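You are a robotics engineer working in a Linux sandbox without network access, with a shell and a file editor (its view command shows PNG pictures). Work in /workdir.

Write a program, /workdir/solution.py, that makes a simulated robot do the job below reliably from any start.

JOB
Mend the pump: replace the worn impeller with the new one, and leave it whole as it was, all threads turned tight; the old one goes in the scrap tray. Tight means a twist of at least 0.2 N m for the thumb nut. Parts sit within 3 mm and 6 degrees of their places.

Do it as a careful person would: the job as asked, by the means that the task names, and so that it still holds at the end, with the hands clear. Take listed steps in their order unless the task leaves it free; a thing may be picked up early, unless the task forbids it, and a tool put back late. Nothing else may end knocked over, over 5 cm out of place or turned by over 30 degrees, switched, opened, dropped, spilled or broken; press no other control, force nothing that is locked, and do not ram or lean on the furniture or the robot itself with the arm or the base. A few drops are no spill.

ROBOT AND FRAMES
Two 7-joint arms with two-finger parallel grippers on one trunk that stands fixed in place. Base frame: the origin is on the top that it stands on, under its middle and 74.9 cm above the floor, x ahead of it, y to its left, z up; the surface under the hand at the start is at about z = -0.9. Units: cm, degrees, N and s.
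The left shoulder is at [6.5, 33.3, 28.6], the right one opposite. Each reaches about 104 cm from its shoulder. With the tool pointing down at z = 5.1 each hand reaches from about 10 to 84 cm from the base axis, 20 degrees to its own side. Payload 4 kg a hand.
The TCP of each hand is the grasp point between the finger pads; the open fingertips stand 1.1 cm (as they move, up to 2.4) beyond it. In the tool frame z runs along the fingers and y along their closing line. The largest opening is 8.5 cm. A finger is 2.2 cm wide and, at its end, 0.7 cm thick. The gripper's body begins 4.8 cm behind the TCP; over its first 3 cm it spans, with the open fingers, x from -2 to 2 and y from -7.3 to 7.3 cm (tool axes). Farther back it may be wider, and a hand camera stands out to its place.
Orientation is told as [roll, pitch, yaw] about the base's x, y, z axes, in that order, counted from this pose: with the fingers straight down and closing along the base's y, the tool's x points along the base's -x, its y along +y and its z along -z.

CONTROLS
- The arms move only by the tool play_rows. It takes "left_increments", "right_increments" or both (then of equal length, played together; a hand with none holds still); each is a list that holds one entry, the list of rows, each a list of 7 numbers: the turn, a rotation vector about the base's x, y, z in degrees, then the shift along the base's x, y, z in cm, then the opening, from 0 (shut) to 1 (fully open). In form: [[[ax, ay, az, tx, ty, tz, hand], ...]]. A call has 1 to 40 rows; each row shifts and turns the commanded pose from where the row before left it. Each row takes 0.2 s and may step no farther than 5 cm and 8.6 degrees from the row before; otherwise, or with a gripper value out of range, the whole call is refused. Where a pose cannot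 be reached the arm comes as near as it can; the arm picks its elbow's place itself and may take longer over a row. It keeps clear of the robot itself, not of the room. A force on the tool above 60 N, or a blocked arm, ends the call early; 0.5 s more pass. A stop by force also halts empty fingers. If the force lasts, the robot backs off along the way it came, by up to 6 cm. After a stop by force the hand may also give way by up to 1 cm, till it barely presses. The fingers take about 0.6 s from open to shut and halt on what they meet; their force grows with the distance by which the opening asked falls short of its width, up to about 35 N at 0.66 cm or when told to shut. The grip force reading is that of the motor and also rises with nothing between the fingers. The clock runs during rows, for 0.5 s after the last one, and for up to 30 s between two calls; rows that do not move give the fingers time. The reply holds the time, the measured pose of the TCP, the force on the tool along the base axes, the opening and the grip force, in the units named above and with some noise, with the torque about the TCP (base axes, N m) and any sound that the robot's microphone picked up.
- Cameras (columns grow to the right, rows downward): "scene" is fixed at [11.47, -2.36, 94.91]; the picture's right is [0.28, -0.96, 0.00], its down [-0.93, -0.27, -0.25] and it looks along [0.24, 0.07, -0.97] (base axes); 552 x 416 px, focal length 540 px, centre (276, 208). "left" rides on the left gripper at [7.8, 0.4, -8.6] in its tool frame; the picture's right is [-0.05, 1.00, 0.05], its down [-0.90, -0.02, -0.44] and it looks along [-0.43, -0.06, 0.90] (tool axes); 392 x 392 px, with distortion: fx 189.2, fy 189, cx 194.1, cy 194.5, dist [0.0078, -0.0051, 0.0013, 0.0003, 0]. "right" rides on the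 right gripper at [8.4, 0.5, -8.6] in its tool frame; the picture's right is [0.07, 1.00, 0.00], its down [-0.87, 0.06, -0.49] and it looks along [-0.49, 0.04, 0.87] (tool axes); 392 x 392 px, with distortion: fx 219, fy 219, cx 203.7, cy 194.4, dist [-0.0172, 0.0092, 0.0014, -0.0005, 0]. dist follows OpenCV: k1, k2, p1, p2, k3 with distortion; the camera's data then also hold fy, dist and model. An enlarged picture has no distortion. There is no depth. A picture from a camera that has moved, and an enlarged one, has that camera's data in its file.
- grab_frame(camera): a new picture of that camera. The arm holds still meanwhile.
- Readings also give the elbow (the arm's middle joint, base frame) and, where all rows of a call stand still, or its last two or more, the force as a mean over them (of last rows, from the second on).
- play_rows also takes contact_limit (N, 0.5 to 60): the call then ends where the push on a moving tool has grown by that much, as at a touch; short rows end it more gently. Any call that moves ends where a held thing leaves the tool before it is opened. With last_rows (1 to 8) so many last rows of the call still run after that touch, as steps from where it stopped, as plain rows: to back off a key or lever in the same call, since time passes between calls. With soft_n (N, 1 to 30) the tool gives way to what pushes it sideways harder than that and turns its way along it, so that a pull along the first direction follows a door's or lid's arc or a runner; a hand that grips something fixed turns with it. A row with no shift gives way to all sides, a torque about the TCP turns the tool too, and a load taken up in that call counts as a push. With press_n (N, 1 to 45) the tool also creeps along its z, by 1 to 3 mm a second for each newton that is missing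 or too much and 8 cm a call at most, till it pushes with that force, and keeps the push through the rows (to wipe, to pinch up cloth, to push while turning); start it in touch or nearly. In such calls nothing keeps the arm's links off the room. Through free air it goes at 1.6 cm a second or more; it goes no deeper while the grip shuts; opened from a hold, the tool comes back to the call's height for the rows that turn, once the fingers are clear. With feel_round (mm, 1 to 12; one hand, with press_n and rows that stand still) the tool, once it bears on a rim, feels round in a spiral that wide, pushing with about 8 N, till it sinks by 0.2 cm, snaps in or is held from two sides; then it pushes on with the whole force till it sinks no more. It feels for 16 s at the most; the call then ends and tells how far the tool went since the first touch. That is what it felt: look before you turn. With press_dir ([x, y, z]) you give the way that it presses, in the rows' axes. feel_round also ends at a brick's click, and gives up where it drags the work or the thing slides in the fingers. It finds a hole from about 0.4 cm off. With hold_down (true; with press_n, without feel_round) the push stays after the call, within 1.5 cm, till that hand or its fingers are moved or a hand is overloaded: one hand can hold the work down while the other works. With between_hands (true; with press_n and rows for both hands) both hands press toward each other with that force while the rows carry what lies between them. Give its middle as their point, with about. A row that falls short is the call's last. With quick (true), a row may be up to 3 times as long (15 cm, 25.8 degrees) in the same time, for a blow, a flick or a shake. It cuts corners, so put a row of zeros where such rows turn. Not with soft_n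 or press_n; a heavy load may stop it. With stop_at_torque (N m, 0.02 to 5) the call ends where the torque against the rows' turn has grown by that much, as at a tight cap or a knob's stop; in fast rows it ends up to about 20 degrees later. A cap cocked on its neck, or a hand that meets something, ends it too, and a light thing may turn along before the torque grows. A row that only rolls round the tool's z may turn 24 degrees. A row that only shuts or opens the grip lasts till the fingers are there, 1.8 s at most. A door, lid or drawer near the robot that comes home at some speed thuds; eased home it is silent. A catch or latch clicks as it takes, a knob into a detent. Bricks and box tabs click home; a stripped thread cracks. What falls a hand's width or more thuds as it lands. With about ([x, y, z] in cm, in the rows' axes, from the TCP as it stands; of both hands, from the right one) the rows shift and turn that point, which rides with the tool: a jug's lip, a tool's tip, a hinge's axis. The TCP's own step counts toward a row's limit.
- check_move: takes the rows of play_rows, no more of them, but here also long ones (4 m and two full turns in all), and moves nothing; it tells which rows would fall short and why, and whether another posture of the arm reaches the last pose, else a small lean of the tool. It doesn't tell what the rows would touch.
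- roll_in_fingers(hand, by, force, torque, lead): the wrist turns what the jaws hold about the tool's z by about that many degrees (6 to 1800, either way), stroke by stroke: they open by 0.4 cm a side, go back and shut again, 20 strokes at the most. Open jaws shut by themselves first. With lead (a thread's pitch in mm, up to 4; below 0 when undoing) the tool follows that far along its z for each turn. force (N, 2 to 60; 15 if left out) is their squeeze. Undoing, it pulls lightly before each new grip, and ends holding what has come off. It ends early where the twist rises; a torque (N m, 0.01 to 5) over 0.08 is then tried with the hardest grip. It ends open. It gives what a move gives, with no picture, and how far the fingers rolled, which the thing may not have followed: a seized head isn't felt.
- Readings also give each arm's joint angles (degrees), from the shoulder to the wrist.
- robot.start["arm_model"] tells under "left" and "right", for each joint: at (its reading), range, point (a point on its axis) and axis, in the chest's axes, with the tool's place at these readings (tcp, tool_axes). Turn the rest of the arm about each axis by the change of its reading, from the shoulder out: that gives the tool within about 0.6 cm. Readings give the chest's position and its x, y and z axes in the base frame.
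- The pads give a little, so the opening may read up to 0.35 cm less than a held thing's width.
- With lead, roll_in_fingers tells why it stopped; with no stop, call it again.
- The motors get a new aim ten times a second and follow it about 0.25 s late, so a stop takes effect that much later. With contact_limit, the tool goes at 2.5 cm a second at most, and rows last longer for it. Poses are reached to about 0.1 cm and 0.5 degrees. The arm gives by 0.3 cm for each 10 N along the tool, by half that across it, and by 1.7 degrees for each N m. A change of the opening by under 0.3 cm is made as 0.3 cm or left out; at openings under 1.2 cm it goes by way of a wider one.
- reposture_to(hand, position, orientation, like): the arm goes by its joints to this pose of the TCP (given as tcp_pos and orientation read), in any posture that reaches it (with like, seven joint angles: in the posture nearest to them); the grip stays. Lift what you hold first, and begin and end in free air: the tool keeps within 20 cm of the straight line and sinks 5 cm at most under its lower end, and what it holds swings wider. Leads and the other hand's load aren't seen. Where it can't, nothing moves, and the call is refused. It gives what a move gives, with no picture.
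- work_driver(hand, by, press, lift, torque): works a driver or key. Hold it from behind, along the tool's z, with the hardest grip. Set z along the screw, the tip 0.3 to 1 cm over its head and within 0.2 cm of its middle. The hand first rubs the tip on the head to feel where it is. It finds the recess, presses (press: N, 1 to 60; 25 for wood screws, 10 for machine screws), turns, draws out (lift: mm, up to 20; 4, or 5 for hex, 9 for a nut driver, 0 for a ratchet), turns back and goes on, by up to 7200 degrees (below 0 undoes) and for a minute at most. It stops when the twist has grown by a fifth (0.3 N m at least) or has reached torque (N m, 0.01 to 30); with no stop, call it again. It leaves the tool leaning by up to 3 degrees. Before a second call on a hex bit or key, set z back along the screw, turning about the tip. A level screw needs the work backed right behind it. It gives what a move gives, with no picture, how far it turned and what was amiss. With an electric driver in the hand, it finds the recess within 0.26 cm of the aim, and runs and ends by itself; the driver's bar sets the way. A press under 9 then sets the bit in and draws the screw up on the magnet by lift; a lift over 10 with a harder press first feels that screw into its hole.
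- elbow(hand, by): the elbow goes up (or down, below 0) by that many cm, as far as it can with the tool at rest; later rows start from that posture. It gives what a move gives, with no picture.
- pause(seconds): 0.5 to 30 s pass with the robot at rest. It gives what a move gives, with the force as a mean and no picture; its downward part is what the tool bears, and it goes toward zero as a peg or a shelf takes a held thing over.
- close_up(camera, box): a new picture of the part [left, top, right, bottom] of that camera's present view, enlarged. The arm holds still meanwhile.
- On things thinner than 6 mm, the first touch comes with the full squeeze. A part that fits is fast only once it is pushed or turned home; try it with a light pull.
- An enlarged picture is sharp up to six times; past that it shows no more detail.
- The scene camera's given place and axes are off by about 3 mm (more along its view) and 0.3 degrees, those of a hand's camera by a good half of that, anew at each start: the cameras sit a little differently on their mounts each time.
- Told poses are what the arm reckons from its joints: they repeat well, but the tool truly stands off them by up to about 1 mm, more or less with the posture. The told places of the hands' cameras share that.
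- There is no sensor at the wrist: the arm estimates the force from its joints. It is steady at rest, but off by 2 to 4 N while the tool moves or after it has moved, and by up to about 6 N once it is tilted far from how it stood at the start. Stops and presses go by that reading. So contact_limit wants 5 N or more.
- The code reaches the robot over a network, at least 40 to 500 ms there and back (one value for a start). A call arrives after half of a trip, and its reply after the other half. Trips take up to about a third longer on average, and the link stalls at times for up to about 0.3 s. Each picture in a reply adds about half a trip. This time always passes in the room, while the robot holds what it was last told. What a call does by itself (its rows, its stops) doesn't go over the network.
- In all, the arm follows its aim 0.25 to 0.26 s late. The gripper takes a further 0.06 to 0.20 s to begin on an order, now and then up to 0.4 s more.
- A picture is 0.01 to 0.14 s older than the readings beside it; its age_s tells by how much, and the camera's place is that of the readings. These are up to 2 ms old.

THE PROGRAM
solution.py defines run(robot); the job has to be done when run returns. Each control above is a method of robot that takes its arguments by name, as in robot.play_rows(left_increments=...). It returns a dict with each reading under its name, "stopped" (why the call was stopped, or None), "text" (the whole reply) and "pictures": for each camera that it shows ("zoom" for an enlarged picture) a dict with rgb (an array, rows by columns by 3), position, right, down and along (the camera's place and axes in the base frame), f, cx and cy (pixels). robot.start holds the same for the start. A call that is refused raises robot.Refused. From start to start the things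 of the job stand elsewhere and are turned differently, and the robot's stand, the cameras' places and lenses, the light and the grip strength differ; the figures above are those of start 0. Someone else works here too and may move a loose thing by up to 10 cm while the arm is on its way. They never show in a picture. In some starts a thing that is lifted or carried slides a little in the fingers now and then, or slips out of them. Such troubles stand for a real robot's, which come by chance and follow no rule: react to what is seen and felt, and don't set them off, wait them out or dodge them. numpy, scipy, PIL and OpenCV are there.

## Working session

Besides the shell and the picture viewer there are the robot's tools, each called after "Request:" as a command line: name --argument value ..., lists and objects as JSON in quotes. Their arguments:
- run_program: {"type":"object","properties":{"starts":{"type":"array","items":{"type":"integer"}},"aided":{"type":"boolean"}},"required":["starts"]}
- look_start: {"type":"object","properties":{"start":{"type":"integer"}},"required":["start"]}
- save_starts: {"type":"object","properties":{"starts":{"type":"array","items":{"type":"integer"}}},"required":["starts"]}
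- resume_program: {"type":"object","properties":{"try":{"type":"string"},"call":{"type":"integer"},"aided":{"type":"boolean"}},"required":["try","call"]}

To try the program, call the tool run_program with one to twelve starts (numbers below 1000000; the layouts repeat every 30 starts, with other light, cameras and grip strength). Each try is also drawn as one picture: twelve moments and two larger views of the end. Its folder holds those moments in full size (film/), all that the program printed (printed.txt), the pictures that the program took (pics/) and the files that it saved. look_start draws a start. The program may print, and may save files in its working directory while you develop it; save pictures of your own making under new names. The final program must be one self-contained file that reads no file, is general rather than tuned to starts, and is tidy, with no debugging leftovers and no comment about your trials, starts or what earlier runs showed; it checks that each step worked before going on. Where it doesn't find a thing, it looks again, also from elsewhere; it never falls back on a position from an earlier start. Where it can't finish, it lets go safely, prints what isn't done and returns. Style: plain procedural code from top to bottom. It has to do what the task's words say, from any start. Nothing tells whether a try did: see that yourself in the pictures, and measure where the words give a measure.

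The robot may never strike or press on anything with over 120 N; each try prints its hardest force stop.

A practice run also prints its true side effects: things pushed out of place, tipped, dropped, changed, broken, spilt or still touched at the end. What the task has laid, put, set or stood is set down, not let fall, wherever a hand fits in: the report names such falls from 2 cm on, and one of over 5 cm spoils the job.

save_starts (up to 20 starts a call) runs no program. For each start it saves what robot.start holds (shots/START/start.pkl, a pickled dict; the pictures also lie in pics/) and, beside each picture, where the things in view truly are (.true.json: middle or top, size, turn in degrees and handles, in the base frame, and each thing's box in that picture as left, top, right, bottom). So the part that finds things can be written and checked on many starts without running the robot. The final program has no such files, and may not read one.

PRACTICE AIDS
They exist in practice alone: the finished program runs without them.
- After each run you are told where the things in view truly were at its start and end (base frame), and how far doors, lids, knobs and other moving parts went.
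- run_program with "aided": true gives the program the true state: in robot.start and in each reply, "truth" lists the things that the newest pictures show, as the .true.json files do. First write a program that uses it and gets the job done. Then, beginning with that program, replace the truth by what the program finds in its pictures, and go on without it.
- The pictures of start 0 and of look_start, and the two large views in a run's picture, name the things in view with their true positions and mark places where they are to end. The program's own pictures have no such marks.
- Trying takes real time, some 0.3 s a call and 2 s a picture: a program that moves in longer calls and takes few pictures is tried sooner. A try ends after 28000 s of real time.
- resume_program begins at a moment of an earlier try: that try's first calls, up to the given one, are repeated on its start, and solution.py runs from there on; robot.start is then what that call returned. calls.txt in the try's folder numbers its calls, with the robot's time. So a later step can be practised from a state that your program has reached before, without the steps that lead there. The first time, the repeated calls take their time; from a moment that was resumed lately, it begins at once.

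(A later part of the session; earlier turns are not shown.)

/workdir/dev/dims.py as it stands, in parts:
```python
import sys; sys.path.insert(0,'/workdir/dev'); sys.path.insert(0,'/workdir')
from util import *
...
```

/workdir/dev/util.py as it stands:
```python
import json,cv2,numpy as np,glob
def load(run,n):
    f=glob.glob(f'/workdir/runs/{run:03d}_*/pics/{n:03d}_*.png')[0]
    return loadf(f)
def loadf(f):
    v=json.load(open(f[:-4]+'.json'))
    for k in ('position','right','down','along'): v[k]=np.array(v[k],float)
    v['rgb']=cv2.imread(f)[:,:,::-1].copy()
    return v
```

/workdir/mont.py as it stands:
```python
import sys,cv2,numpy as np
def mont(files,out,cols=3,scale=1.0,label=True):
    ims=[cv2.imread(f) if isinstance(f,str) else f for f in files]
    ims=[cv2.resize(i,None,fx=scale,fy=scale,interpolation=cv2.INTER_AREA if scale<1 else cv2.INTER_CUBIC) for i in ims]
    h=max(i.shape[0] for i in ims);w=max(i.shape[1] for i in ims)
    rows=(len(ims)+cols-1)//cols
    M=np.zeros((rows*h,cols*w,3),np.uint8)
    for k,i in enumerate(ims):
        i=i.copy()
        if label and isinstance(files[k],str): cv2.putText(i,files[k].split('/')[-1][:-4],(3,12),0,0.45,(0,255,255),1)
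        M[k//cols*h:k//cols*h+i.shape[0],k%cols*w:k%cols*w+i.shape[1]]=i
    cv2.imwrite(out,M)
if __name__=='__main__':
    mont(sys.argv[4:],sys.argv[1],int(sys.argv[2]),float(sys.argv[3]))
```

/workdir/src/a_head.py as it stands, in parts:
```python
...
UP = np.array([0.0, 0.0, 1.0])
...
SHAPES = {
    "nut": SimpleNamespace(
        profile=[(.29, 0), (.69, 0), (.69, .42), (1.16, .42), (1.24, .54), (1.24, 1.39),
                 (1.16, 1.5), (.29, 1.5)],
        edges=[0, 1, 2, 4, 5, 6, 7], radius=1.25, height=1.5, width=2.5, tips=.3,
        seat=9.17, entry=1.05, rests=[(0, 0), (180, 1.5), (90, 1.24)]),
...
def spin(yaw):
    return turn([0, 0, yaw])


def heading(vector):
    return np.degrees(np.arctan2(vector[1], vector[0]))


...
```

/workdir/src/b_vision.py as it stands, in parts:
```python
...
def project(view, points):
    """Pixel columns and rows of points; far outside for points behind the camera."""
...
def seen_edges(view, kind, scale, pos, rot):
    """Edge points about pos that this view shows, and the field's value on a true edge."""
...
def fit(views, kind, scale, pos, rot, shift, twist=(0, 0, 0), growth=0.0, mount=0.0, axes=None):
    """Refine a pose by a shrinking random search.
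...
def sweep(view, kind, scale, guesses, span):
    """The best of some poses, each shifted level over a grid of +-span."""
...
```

View /workdir/m0.png

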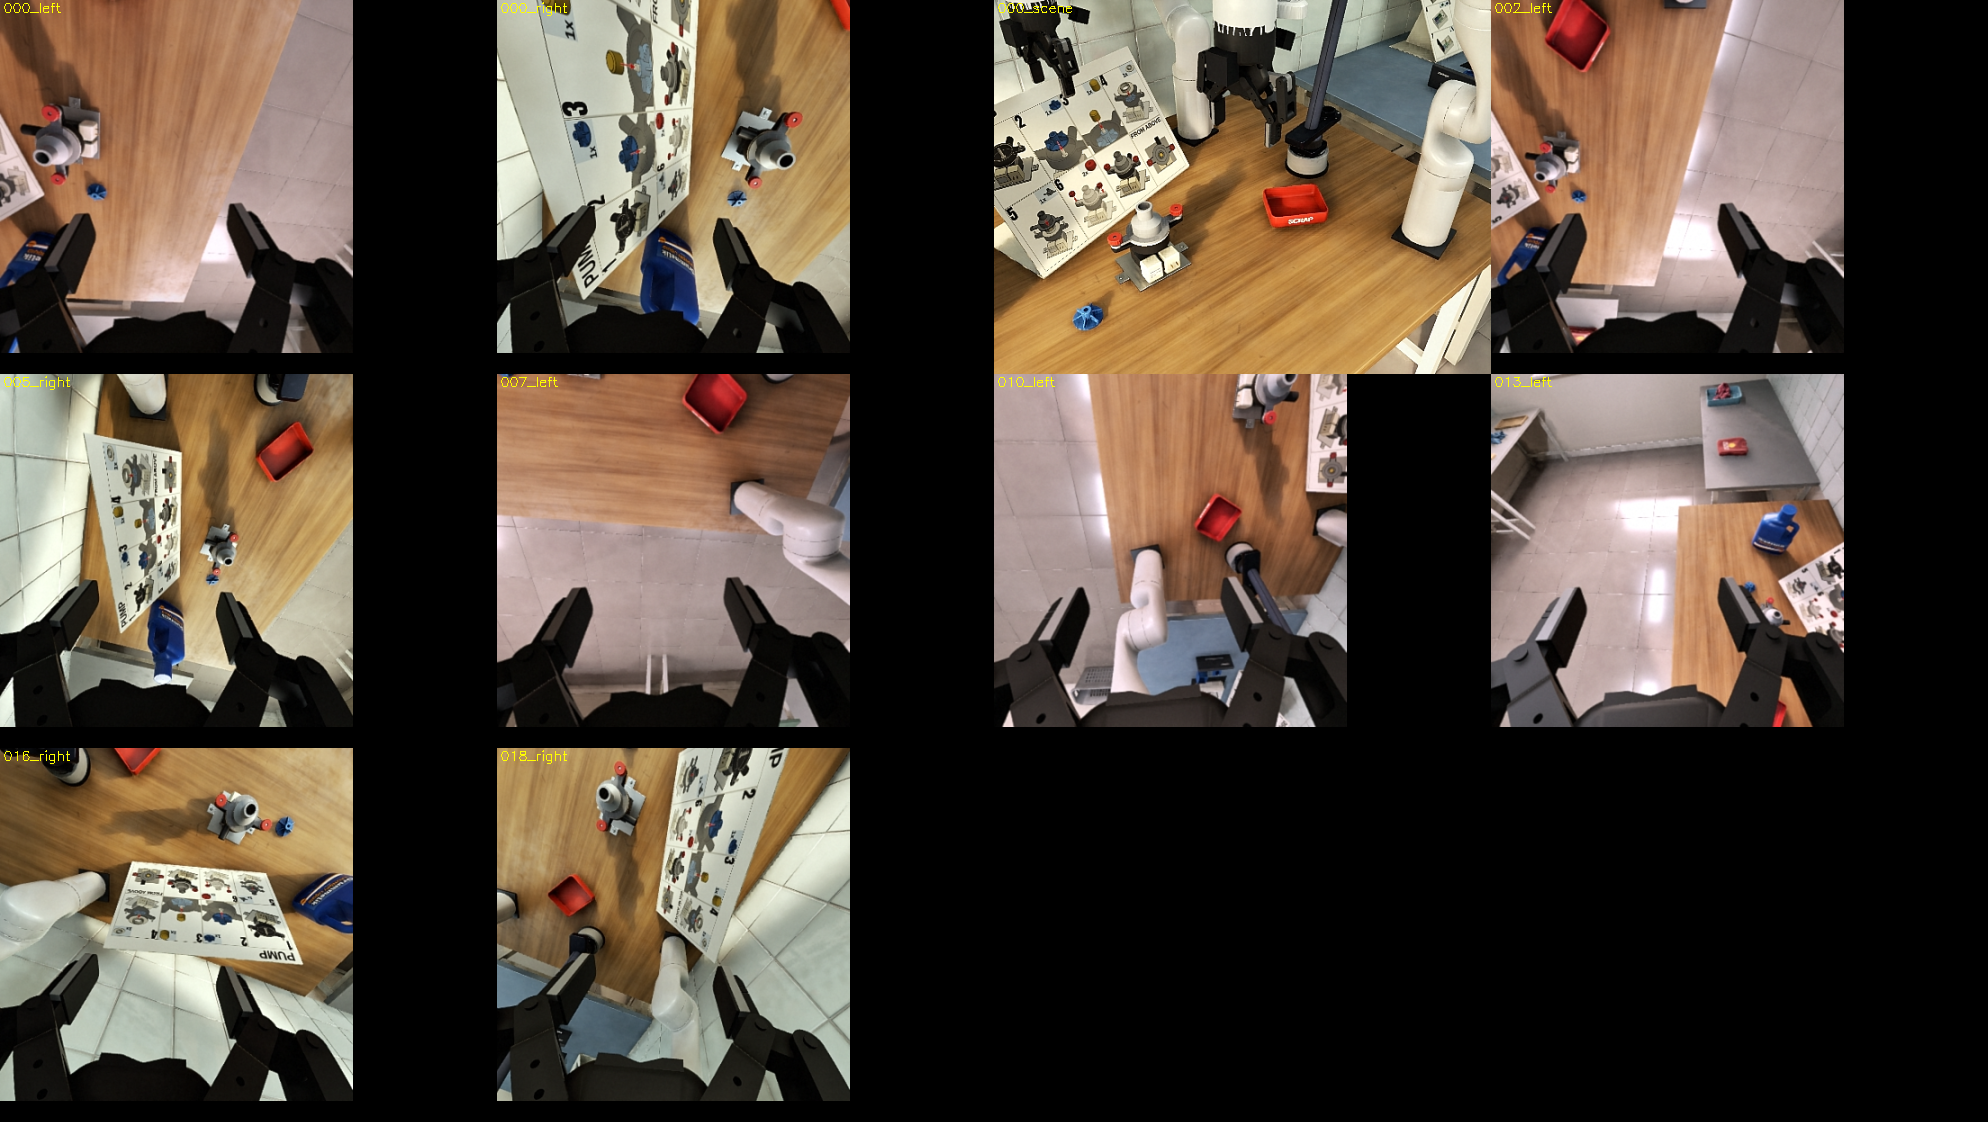

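View /workdir/m1.png

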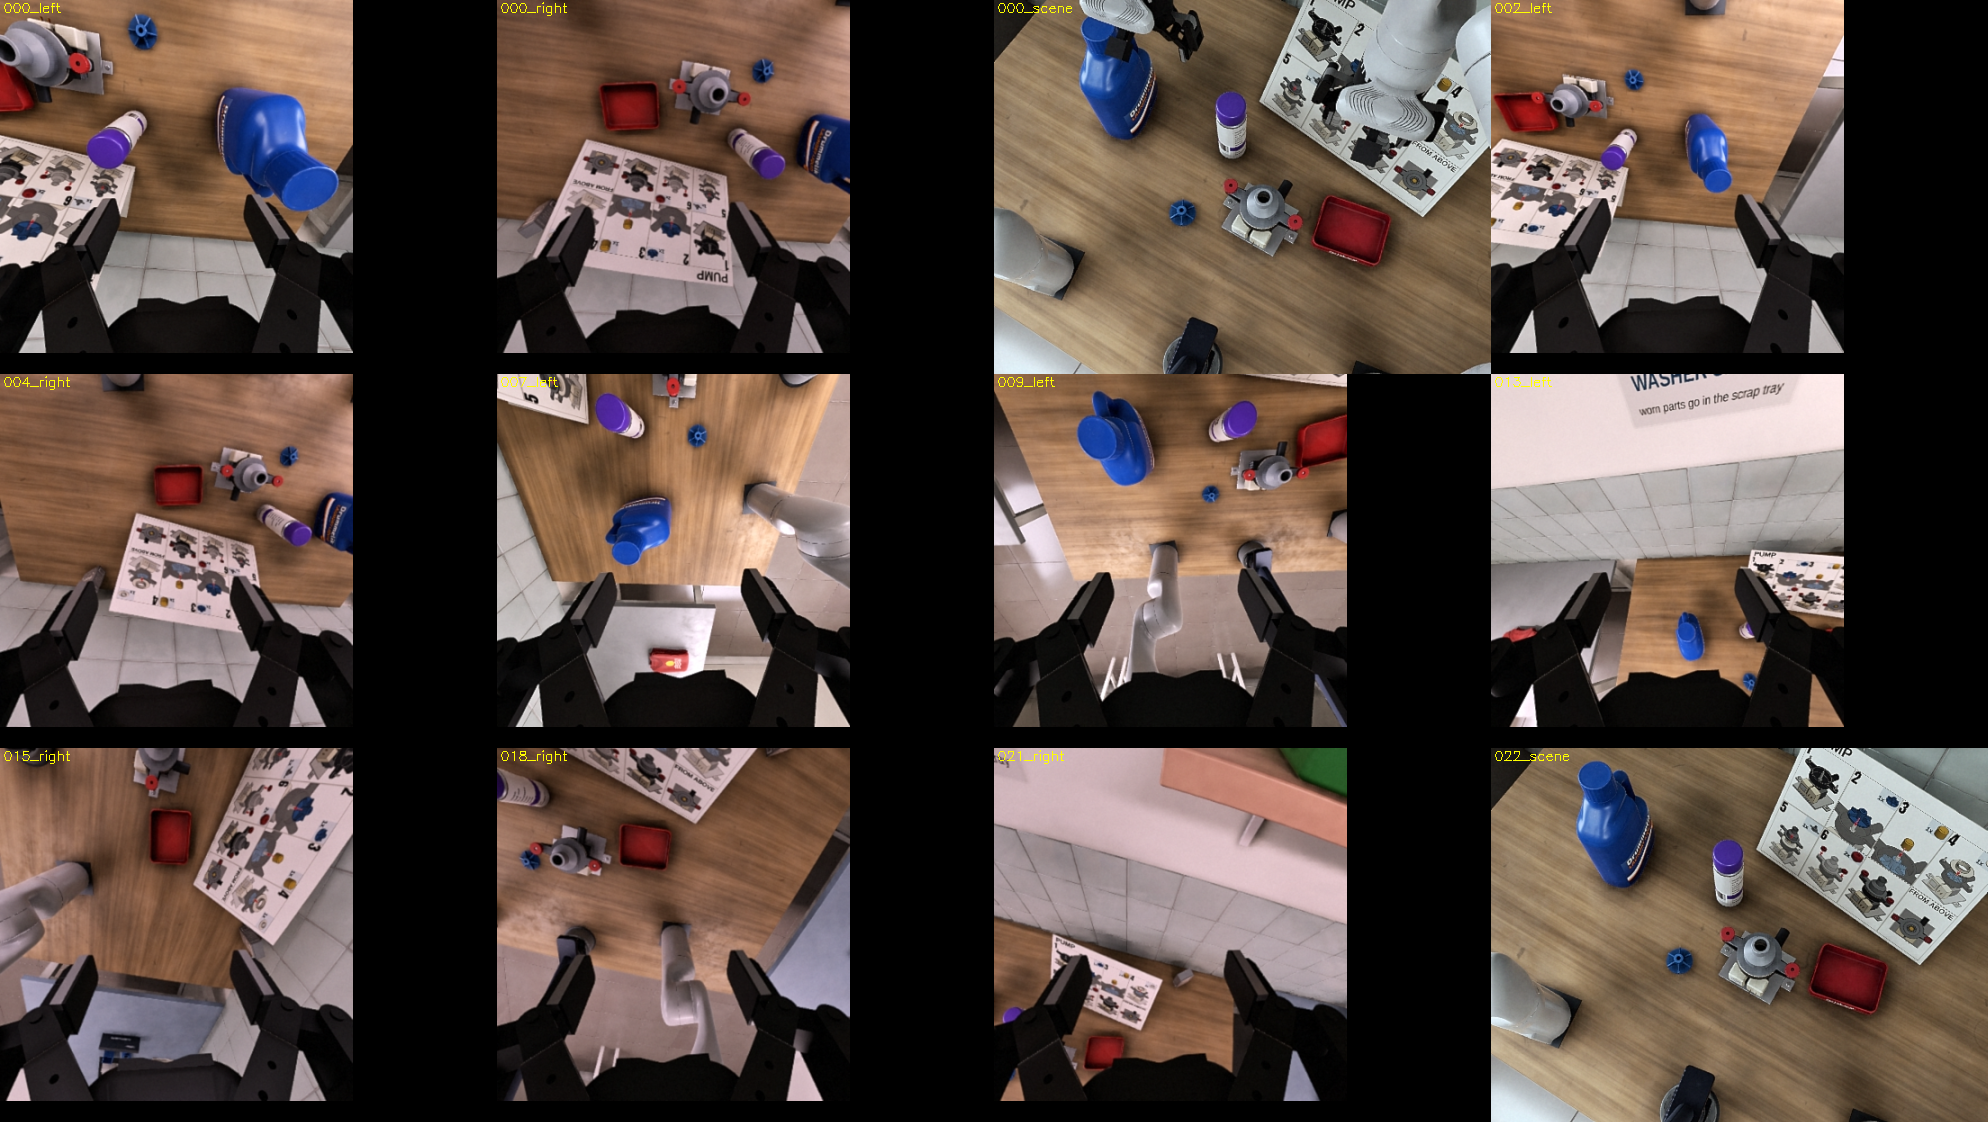

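```bash
cd /workdir; cat runs/016_start28/calls.txt | cut -c1-200 | tail -8; ls runs/016_start28 runs/016_start28/film; cat > t.py <<'E'
import sys; sys.path.insert(0,'dev')
from util import *
def ray(v,u,w):
    return v['along']+v['right']*(u-v['cx'])/v['f']+v['down']*(w-v['cy'])/v['f']
v=loadf('runs/016_start8/pics/021_right.png')
print(v['position'])
def hit(v,u,w,z):
    r=ray(v,u,w); return v['position']+r*(z-v['position'][2])/r[2]
a=hit(v,5/0.9,(930-748)/.9,-.5); b=hit(v,230/.9,(985-748)/.9,-.5); print(a,b)
n=np.cross(b-a,[0,0,1]); n/=np.linalg.norm(n)
for (u,w) in [((1242-994)/.9,(843-748)/.9),((1255-994)/.9,(818-748)/.9),((1173-994)/.9,(790-748)/.9),((1158-994)/.9,(750-748)/.9)]:
    r=ray(v,u,w)
    for off in (0,-5,20):
        t=((a+n*off*np.sign((v['position']-a)@n)-v['position'])@n)/(r@n); print(off,np.round(v['position']+r*t),end=' ')
    print()
E
python3 t.py; python3 mont.py m0.png 3 1 runs/016_start28/film/*1[012]* 
```

```text
10 15.5 s play_rows
11 15.7 s grab_frame
12 18.8 s play_rows
13 18.9 s grab_frame
14 22.0 s play_rows
15 22.1 s grab_frame
16 23.2 s play_rows
17 24.5 s play_rows
runs/016_start28:
calls.txt
film
film.png
pics
printed.txt
solution.py

runs/016_start28/film:
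00_0s.png
01_0s.png
02_5s.png
03_5s.png
04_12s.png
05_12s.png
06_19s.png
07_19s.png
08_24s.png
09_24s.png
10_25s.png
11_25s.png
[ 38.49 -27.7   90.85]
[81.67070566 39.11701777 -0.5       ] [ 65.46602965 -72.10992607  -0.5       ]
0 [ 70. -43.  73.] -5 [ 74. -46.  70.] 20 [ 51. -34.  84.] 
0 [ 70. -43.  77.] -5 [ 74. -45.  75.] 20 [ 51. -34.  85.] 
0 [ 72. -29.  78.] -5 [ 77. -30.  76.] 20 [ 52. -28.  86.] 
0 [ 72. -27.  82.] -5 [ 77. -26.  80.] 20 [ 52. -27.  87.] 
```

View /workdir/m0.png

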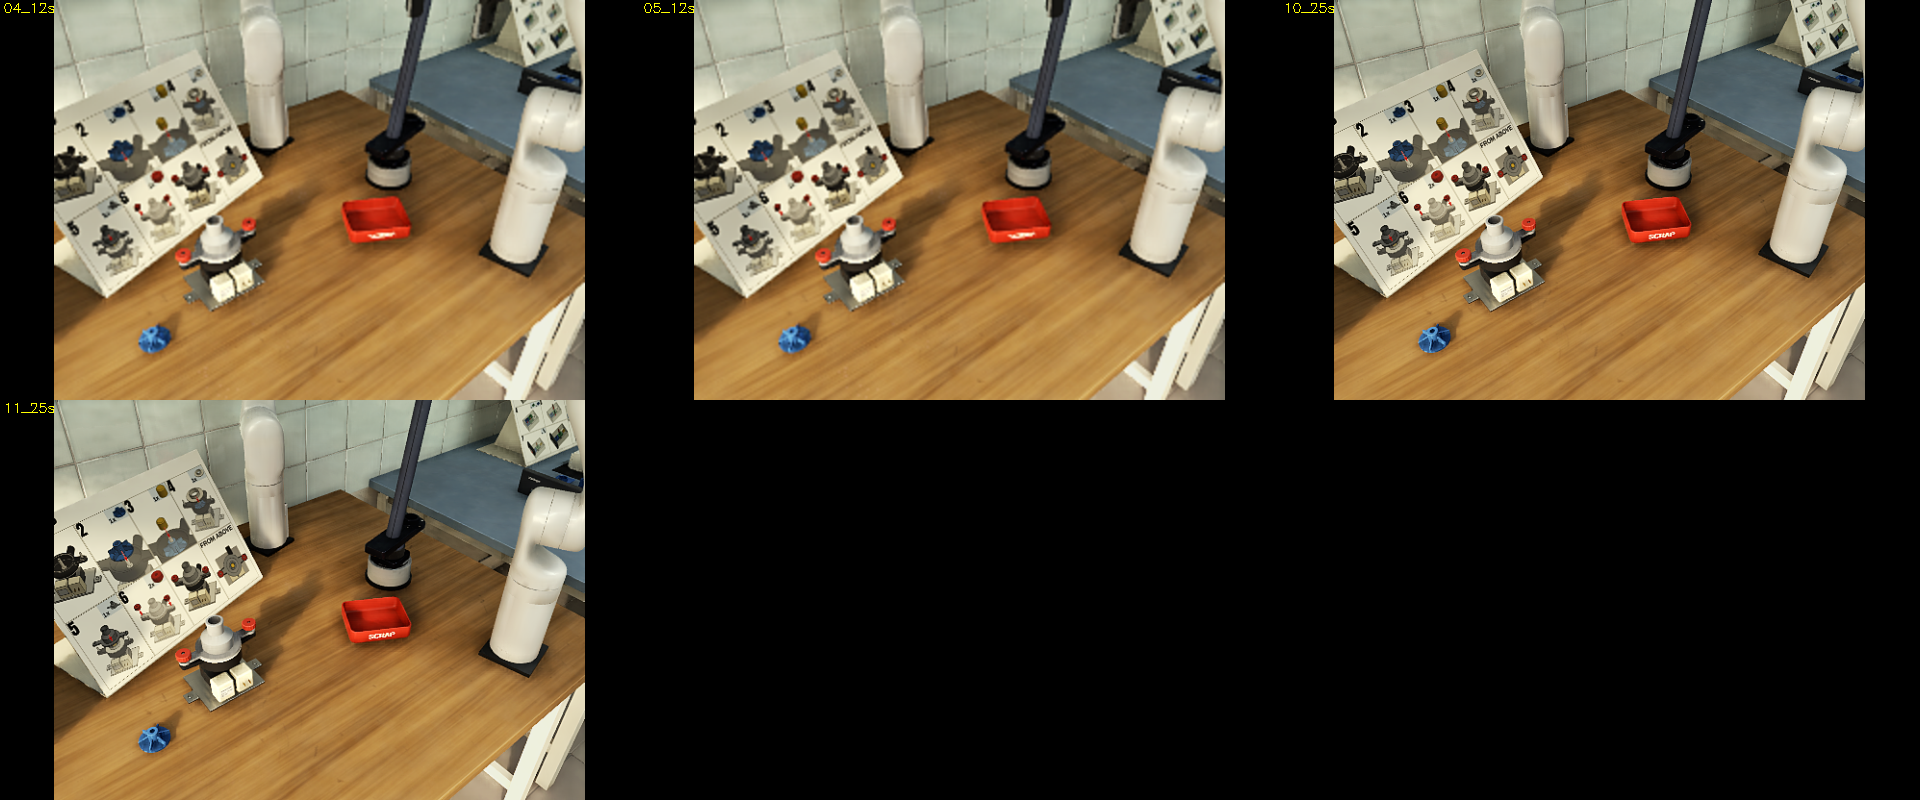

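```bash
cd /workdir; cat > t.py <<'E'
import sys,glob; sys.path.insert(0,'dev')
from util import *
from mont import mont
fs=[]
for s in (1,4,8,20,27,28):
    for f in sorted(glob.glob(f'runs/016_start{s}/pics/*.png')):
        v=loadf(f)
        if 'scene' not in f and v['position'][2]>80: fs.append(f); print(f,v['position'])
mont(fs,'m0.png',4,1.0)
E
python3 t.py
```

```text
runs/016_start1/pics/013_left.png [38.66 27.17 90.59]
runs/016_start1/pics/021_right.png [ 38.34 -27.82  91.12]
runs/016_start4/pics/013_left.png [38.39 27.65 91.37]
runs/016_start4/pics/022_right.png [ 38.35 -27.28  90.38]
runs/016_start8/pics/013_left.png [38.63 27.86 90.68]
runs/016_start8/pics/021_right.png [ 38.49 -27.7   90.85]
runs/016_start20/pics/013_left.png [38.14 28.44 91.18]
runs/016_start20/pics/021_right.png [ 38.73 -26.96  90.64]
runs/016_start27/pics/013_left.png [38.55 27.65 91.14]
runs/016_start27/pics/021_right.png [ 38.98 -27.45  91.17]
runs/016_start28/pics/013_left.png [38.93 27.2  90.91]
```

View /workdir/m0.png

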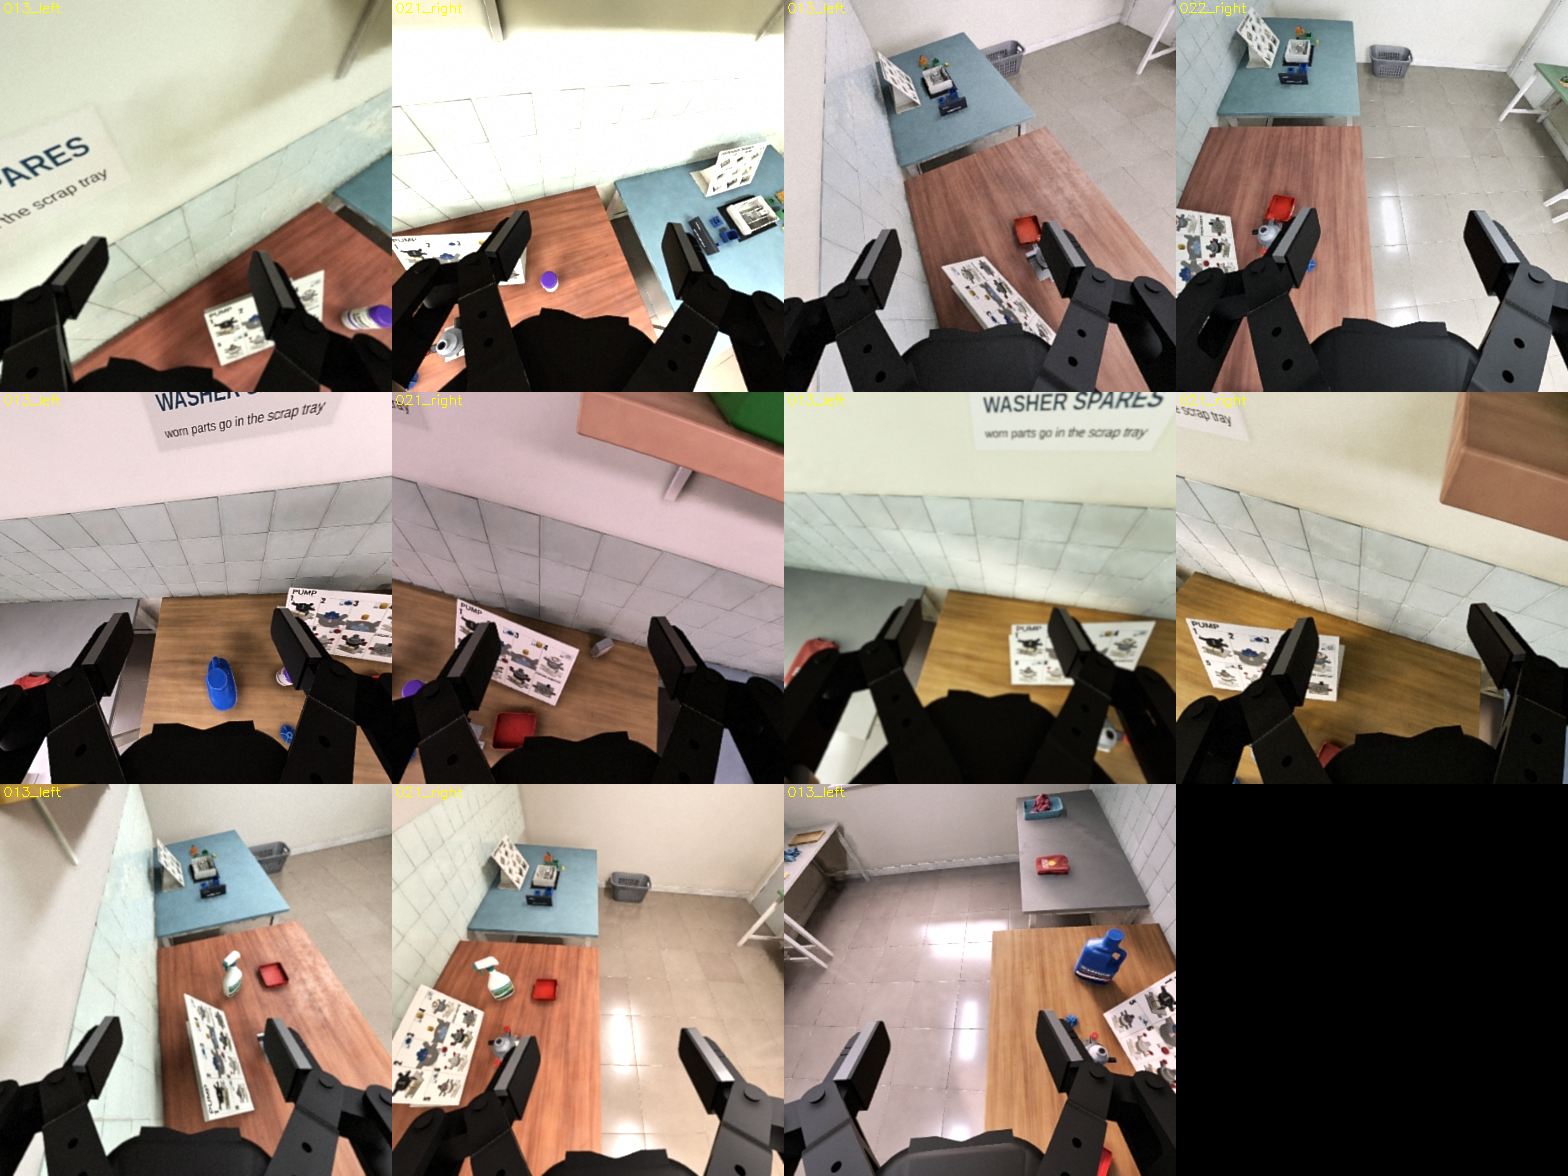

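```bash
cd /workdir
cat > dev/lib.py <<'E'
import sys,glob,time,json,pickle
sys.path[:0]=['/workdir','/workdir/dev']
from util import *
from mont import mont
for f in sorted(glob.glob('/workdir/src/[a-e]_*.py')): exec(compile(open(f).read(),f,'exec'))
np.set_printoptions(precision=2,suppress=True,linewidth=160)
def overlay(view,kind,r,size=400,text=''):
    im=view['rgb'][:,:,::-1].copy(); k=size/im.shape[0]
    im=cv2.resize(im,None,fx=k,fy=k)
    p,_=seen_edges(view,kind,r.scale,r.pos,r.rot)
    for u,v in zip(*project(view,r.pos+p)): cv2.circle(im,(int((u+.5)*k*8),int((v+.5)*k*8)),8,(0,255,0),-1,cv2.LINE_AA,3)
    cv2.putText(im,f'{text} {r.score:.2f}',(3,14),0,.5,(0,255,255),1)
    return im
E
cat > t.py <<'E'
exec(open('dev/lib.py').read())
P=np.array([33.1,5.8,-.9]); R=spin(-98)
ims=[]
rng=np.random.default_rng(1)
for run,n,kind in [(9,142,'cover'),(9,146,'cover'),(9,150,'cover'),(9,159,'ring'),(9,162,'ring'),(9,165,'ring'),(10,191,'cap'),(10,195,'cap'),(10,198,'cap'),(10,225,'impeller'),(10,228,'impeller'),(10,231,'impeller')]:
    v=load(run,n); t=time.time()
    pos=P+UP*SHAPES[kind].seat
    g=sweep(v,kind,1,[(pos+np.r_[rng.uniform(-.8,.8,2),0],R)],1.2)
    r=fit([v],kind,1,g[0],R@spin(3),(.2,.2,0),(0,0,5))
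    print(run,n,kind,v['rgb'].shape,r.pos-pos,round(heading(r.rot[:,0]),1),round(r.score,2),round(time.time()-t,2))
    ims.append(overlay(v,kind,r))
mont(ims,'m0.png',4)
E
python3 t.py
```

```text
9 142 cover (392, 392, 3) [ 0.28 -0.16  0.  ] -98.2 0.85 0.11
9 146 cover (392, 392, 3) [ 0.22 -0.14  0.  ] -98.5 0.68 0.08
9 150 cover (392, 392, 3) [0.92 0.82 0.  ] -101.2 0.09 0.09
9 159 ring (392, 392, 3) [ 0.16  0.08 -0.  ] -93.6 0.72 0.06
9 162 ring (392, 392, 3) [ 0.16 -0.27  0.  ] -92.5 0.7 0.05
9 165 ring (392, 392, 3) [-0.2  -0.25  0.  ] -94.5 0.68 0.05
10 191 cap (392, 392, 3) [0.15 0.08 0.  ] -96.0 0.85 0.05
10 195 cap (392, 392, 3) [ 0.14 -0.22  0.  ] -97.0 0.8 0.05
10 198 cap (392, 392, 3) [-0.19 -0.24  0.  ] -94.3 0.76 0.05
10 225 impeller (392, 392, 3) [0.13 0.08 0.  ] -98.1 0.65 0.07
10 228 impeller (392, 392, 3) [ 0.13 -0.21  0.  ] -97.9 0.67 0.07
10 231 impeller (392, 392, 3) [-0.16 -0.22  0.  ] -98.1 0.73 0.07
```

View /workdir/m0.png

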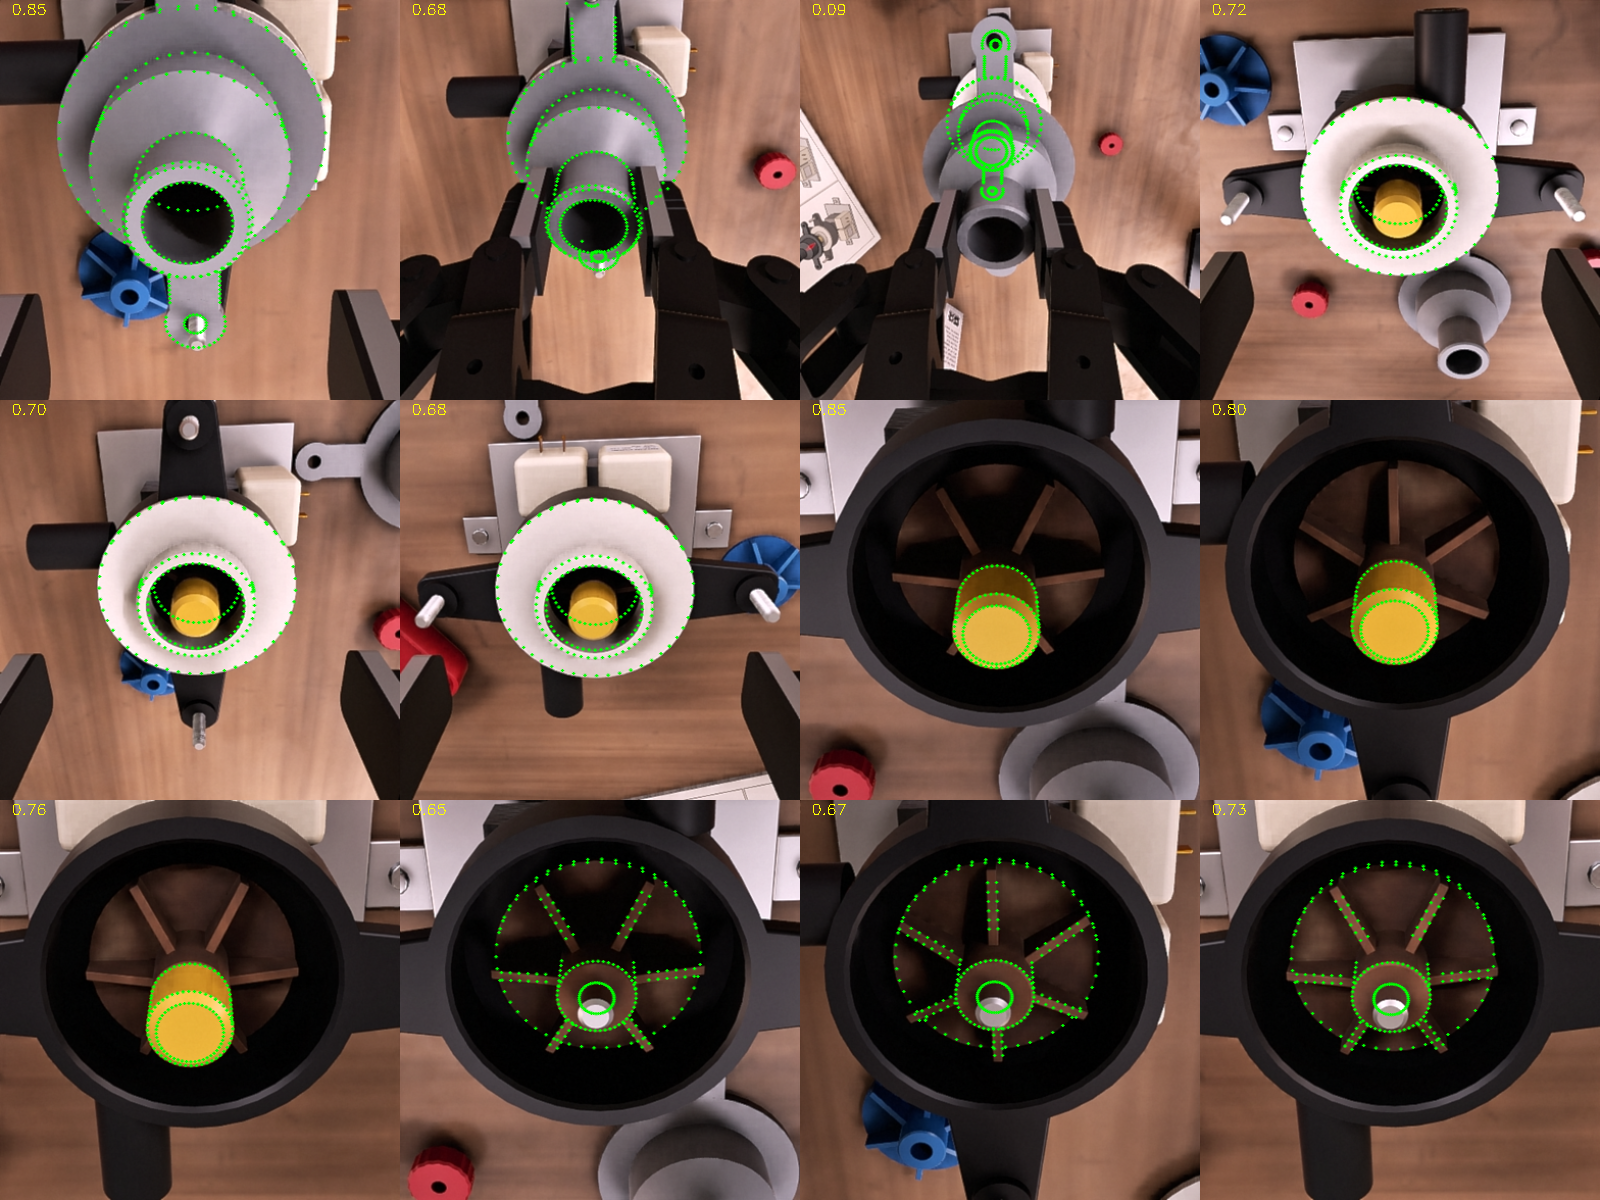

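```bash
cd /workdir; cat > t.py <<'E'
exec(open('dev/lib.py').read())
for k in range(30):
    st=pickle.load(open(f'shots/{k}/start.pkl','rb'))
    T={}
    for f in glob.glob(f'shots/{k}/pics/*.true.json'):
        for t in json.load(open(f))['things']: T[t['name']]=t
    g=lambda n: np.round(T[n]['centre'][:2]).astype(int) if n in T else None
    print(k,np.int32(st['left_tcp_pos']),np.int32(st['right_tcp_pos']),'P',g('pump cover'),int(T['pump cover']['yaw']),'I',g('impeller'),'T',g('scrap tray'),'S',np.int32(st['pictures']['scene']['position']))
mont([f'shots/{k}/pics/000_scene.png' for k in range(30)],'m0.png',6,.55,False)
E
python3 t.py
```

```text
0 [31 20 41] [ 43 -15  35] P [33  6] -98 I [37 15] T [ 38 -11] S [11 -2 94]
1 [30 22 42] [ 44 -11  32] P [20  4] -60 I [ 7 15] T [ 21 -19] S [-22  37  81]
2 [30 22 41] [45 -7 36] P [35  6] -93 I [16 16] T [ 33 -12] S [-29 -33  81]
3 [44 38 33] [37 -2 30] P [34 12] -88 I [42 24] T [37 -7] S [ 28 -49  73]
4 [31 20 41] [36 -9 41] P [57  9] 13 I [49 -7] T None S [125  15  70]
5 [36 44 39] [37  3 29] P [30 16] -83 I [26 30] T [20  2] S [-13 -22  79]
6 [46 28 34] [36 -8 34] P [27  2] -104 I [27 22] T [11 -8] S [-57 106 121]
7 [32 18 42] [36 -7 36] P [29  5] -100 I [37 16] T [ 35 -14] S [ -4  81 100]
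8 [41 20 34] [ 35 -12  42] P [30 -2] -99 I [26 13] T [ 34 -20] S [  4  -7 101]
9 [35 28 36] [37 -2 34] P [33 11] -78 I [24 20] T [40 -5] S [-20  40  77]
10 [31 20 39] [36 -7 35] P [27  7] -79 I [36 12] T [ 35 -10] S [-8 40 78]
11 [31 33 42] [37  0 31] P [28 16] -79 I [21  7] T [ 36 -15] S [  6   8 110]
12 [35 28 41] [37 -5 42] P [26  2] -82 I [14 21] T None S [-26  31  89]
13 [33 16 40] [ 36 -10  39] P [32  2] -99 I [28 31] T [ 23 -27] S [27 70 78]
14 [32 18 42] [36 -8 38] P [24  1] -98 I [13 18] T None S [-33 -42  79]
15 [29 23 42] [37  0 35] P [32  8] -95 I [24 22] T [31 -8] S [ 1 -7 99]
16 [42 33 38] [ 44 -12  32] P [37 10] -101 I [29 15] T [ 26 -16] S [-21 -24  80]
17 [36  8 34] [ 47 -26  34] P [35  0] -95 I [25 -4] T [ 37 -28] S [  6 -80  67]
18 [30 22 41] [37 -3 33] P [32 12] -90 I [32 25] T [ 32 -19] S [ 6 59 80]
19 [43 15 35] [ 35 -12  40] P [30 -3] -80 I [27 25] T [ 41 -21] S [ 20 -67  77]
20 [36 10 36] [ 31 -21  42] P [27 -2] -104 I [14  9] T [ 20 -22] S [-24 -44  81]
21 [38 43 41] [37  1 38] P [34 16] -83 I [19 20] T [33 -5] S [  1   8 105]
22 [40 21 34] [36 -9 34] P [27  4] -83 I [32 17] T [ 26 -14] S [-7  5 97]
23 [40 21 34] [ 35 -12  39] P [36  0] -100 I [39 22] T [19 -6] S [-13 -27  86]
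24 [47 26 33] [ 35 -11  41] P [33  4] -79 I [22 28] T [ 47 -19] S [-8 36 91]
25 [32 18 37] [36 -7 42] P [34  4] -97 I [37 21] T [ 27 -18] S [29 65 71]
26 [35 13 41] [ 42 -18  37] P [29  4] -87 I [12  8] T [ 22 -22] S [-44  39 108]
27 [42 16 33] [36 -9 40] P [62  5] 3 I [45  2] T None S [121 -28  84]
28 [43 14 35] [ 47 -25  31] P [48 -6] 167 I [64 -5] T None S [88 49 68]
29 [43 15 32] [ 40 -20  36] P [33 -3] -100 I [21  4] T [ 28 -21] S [-34 -53 111]
```

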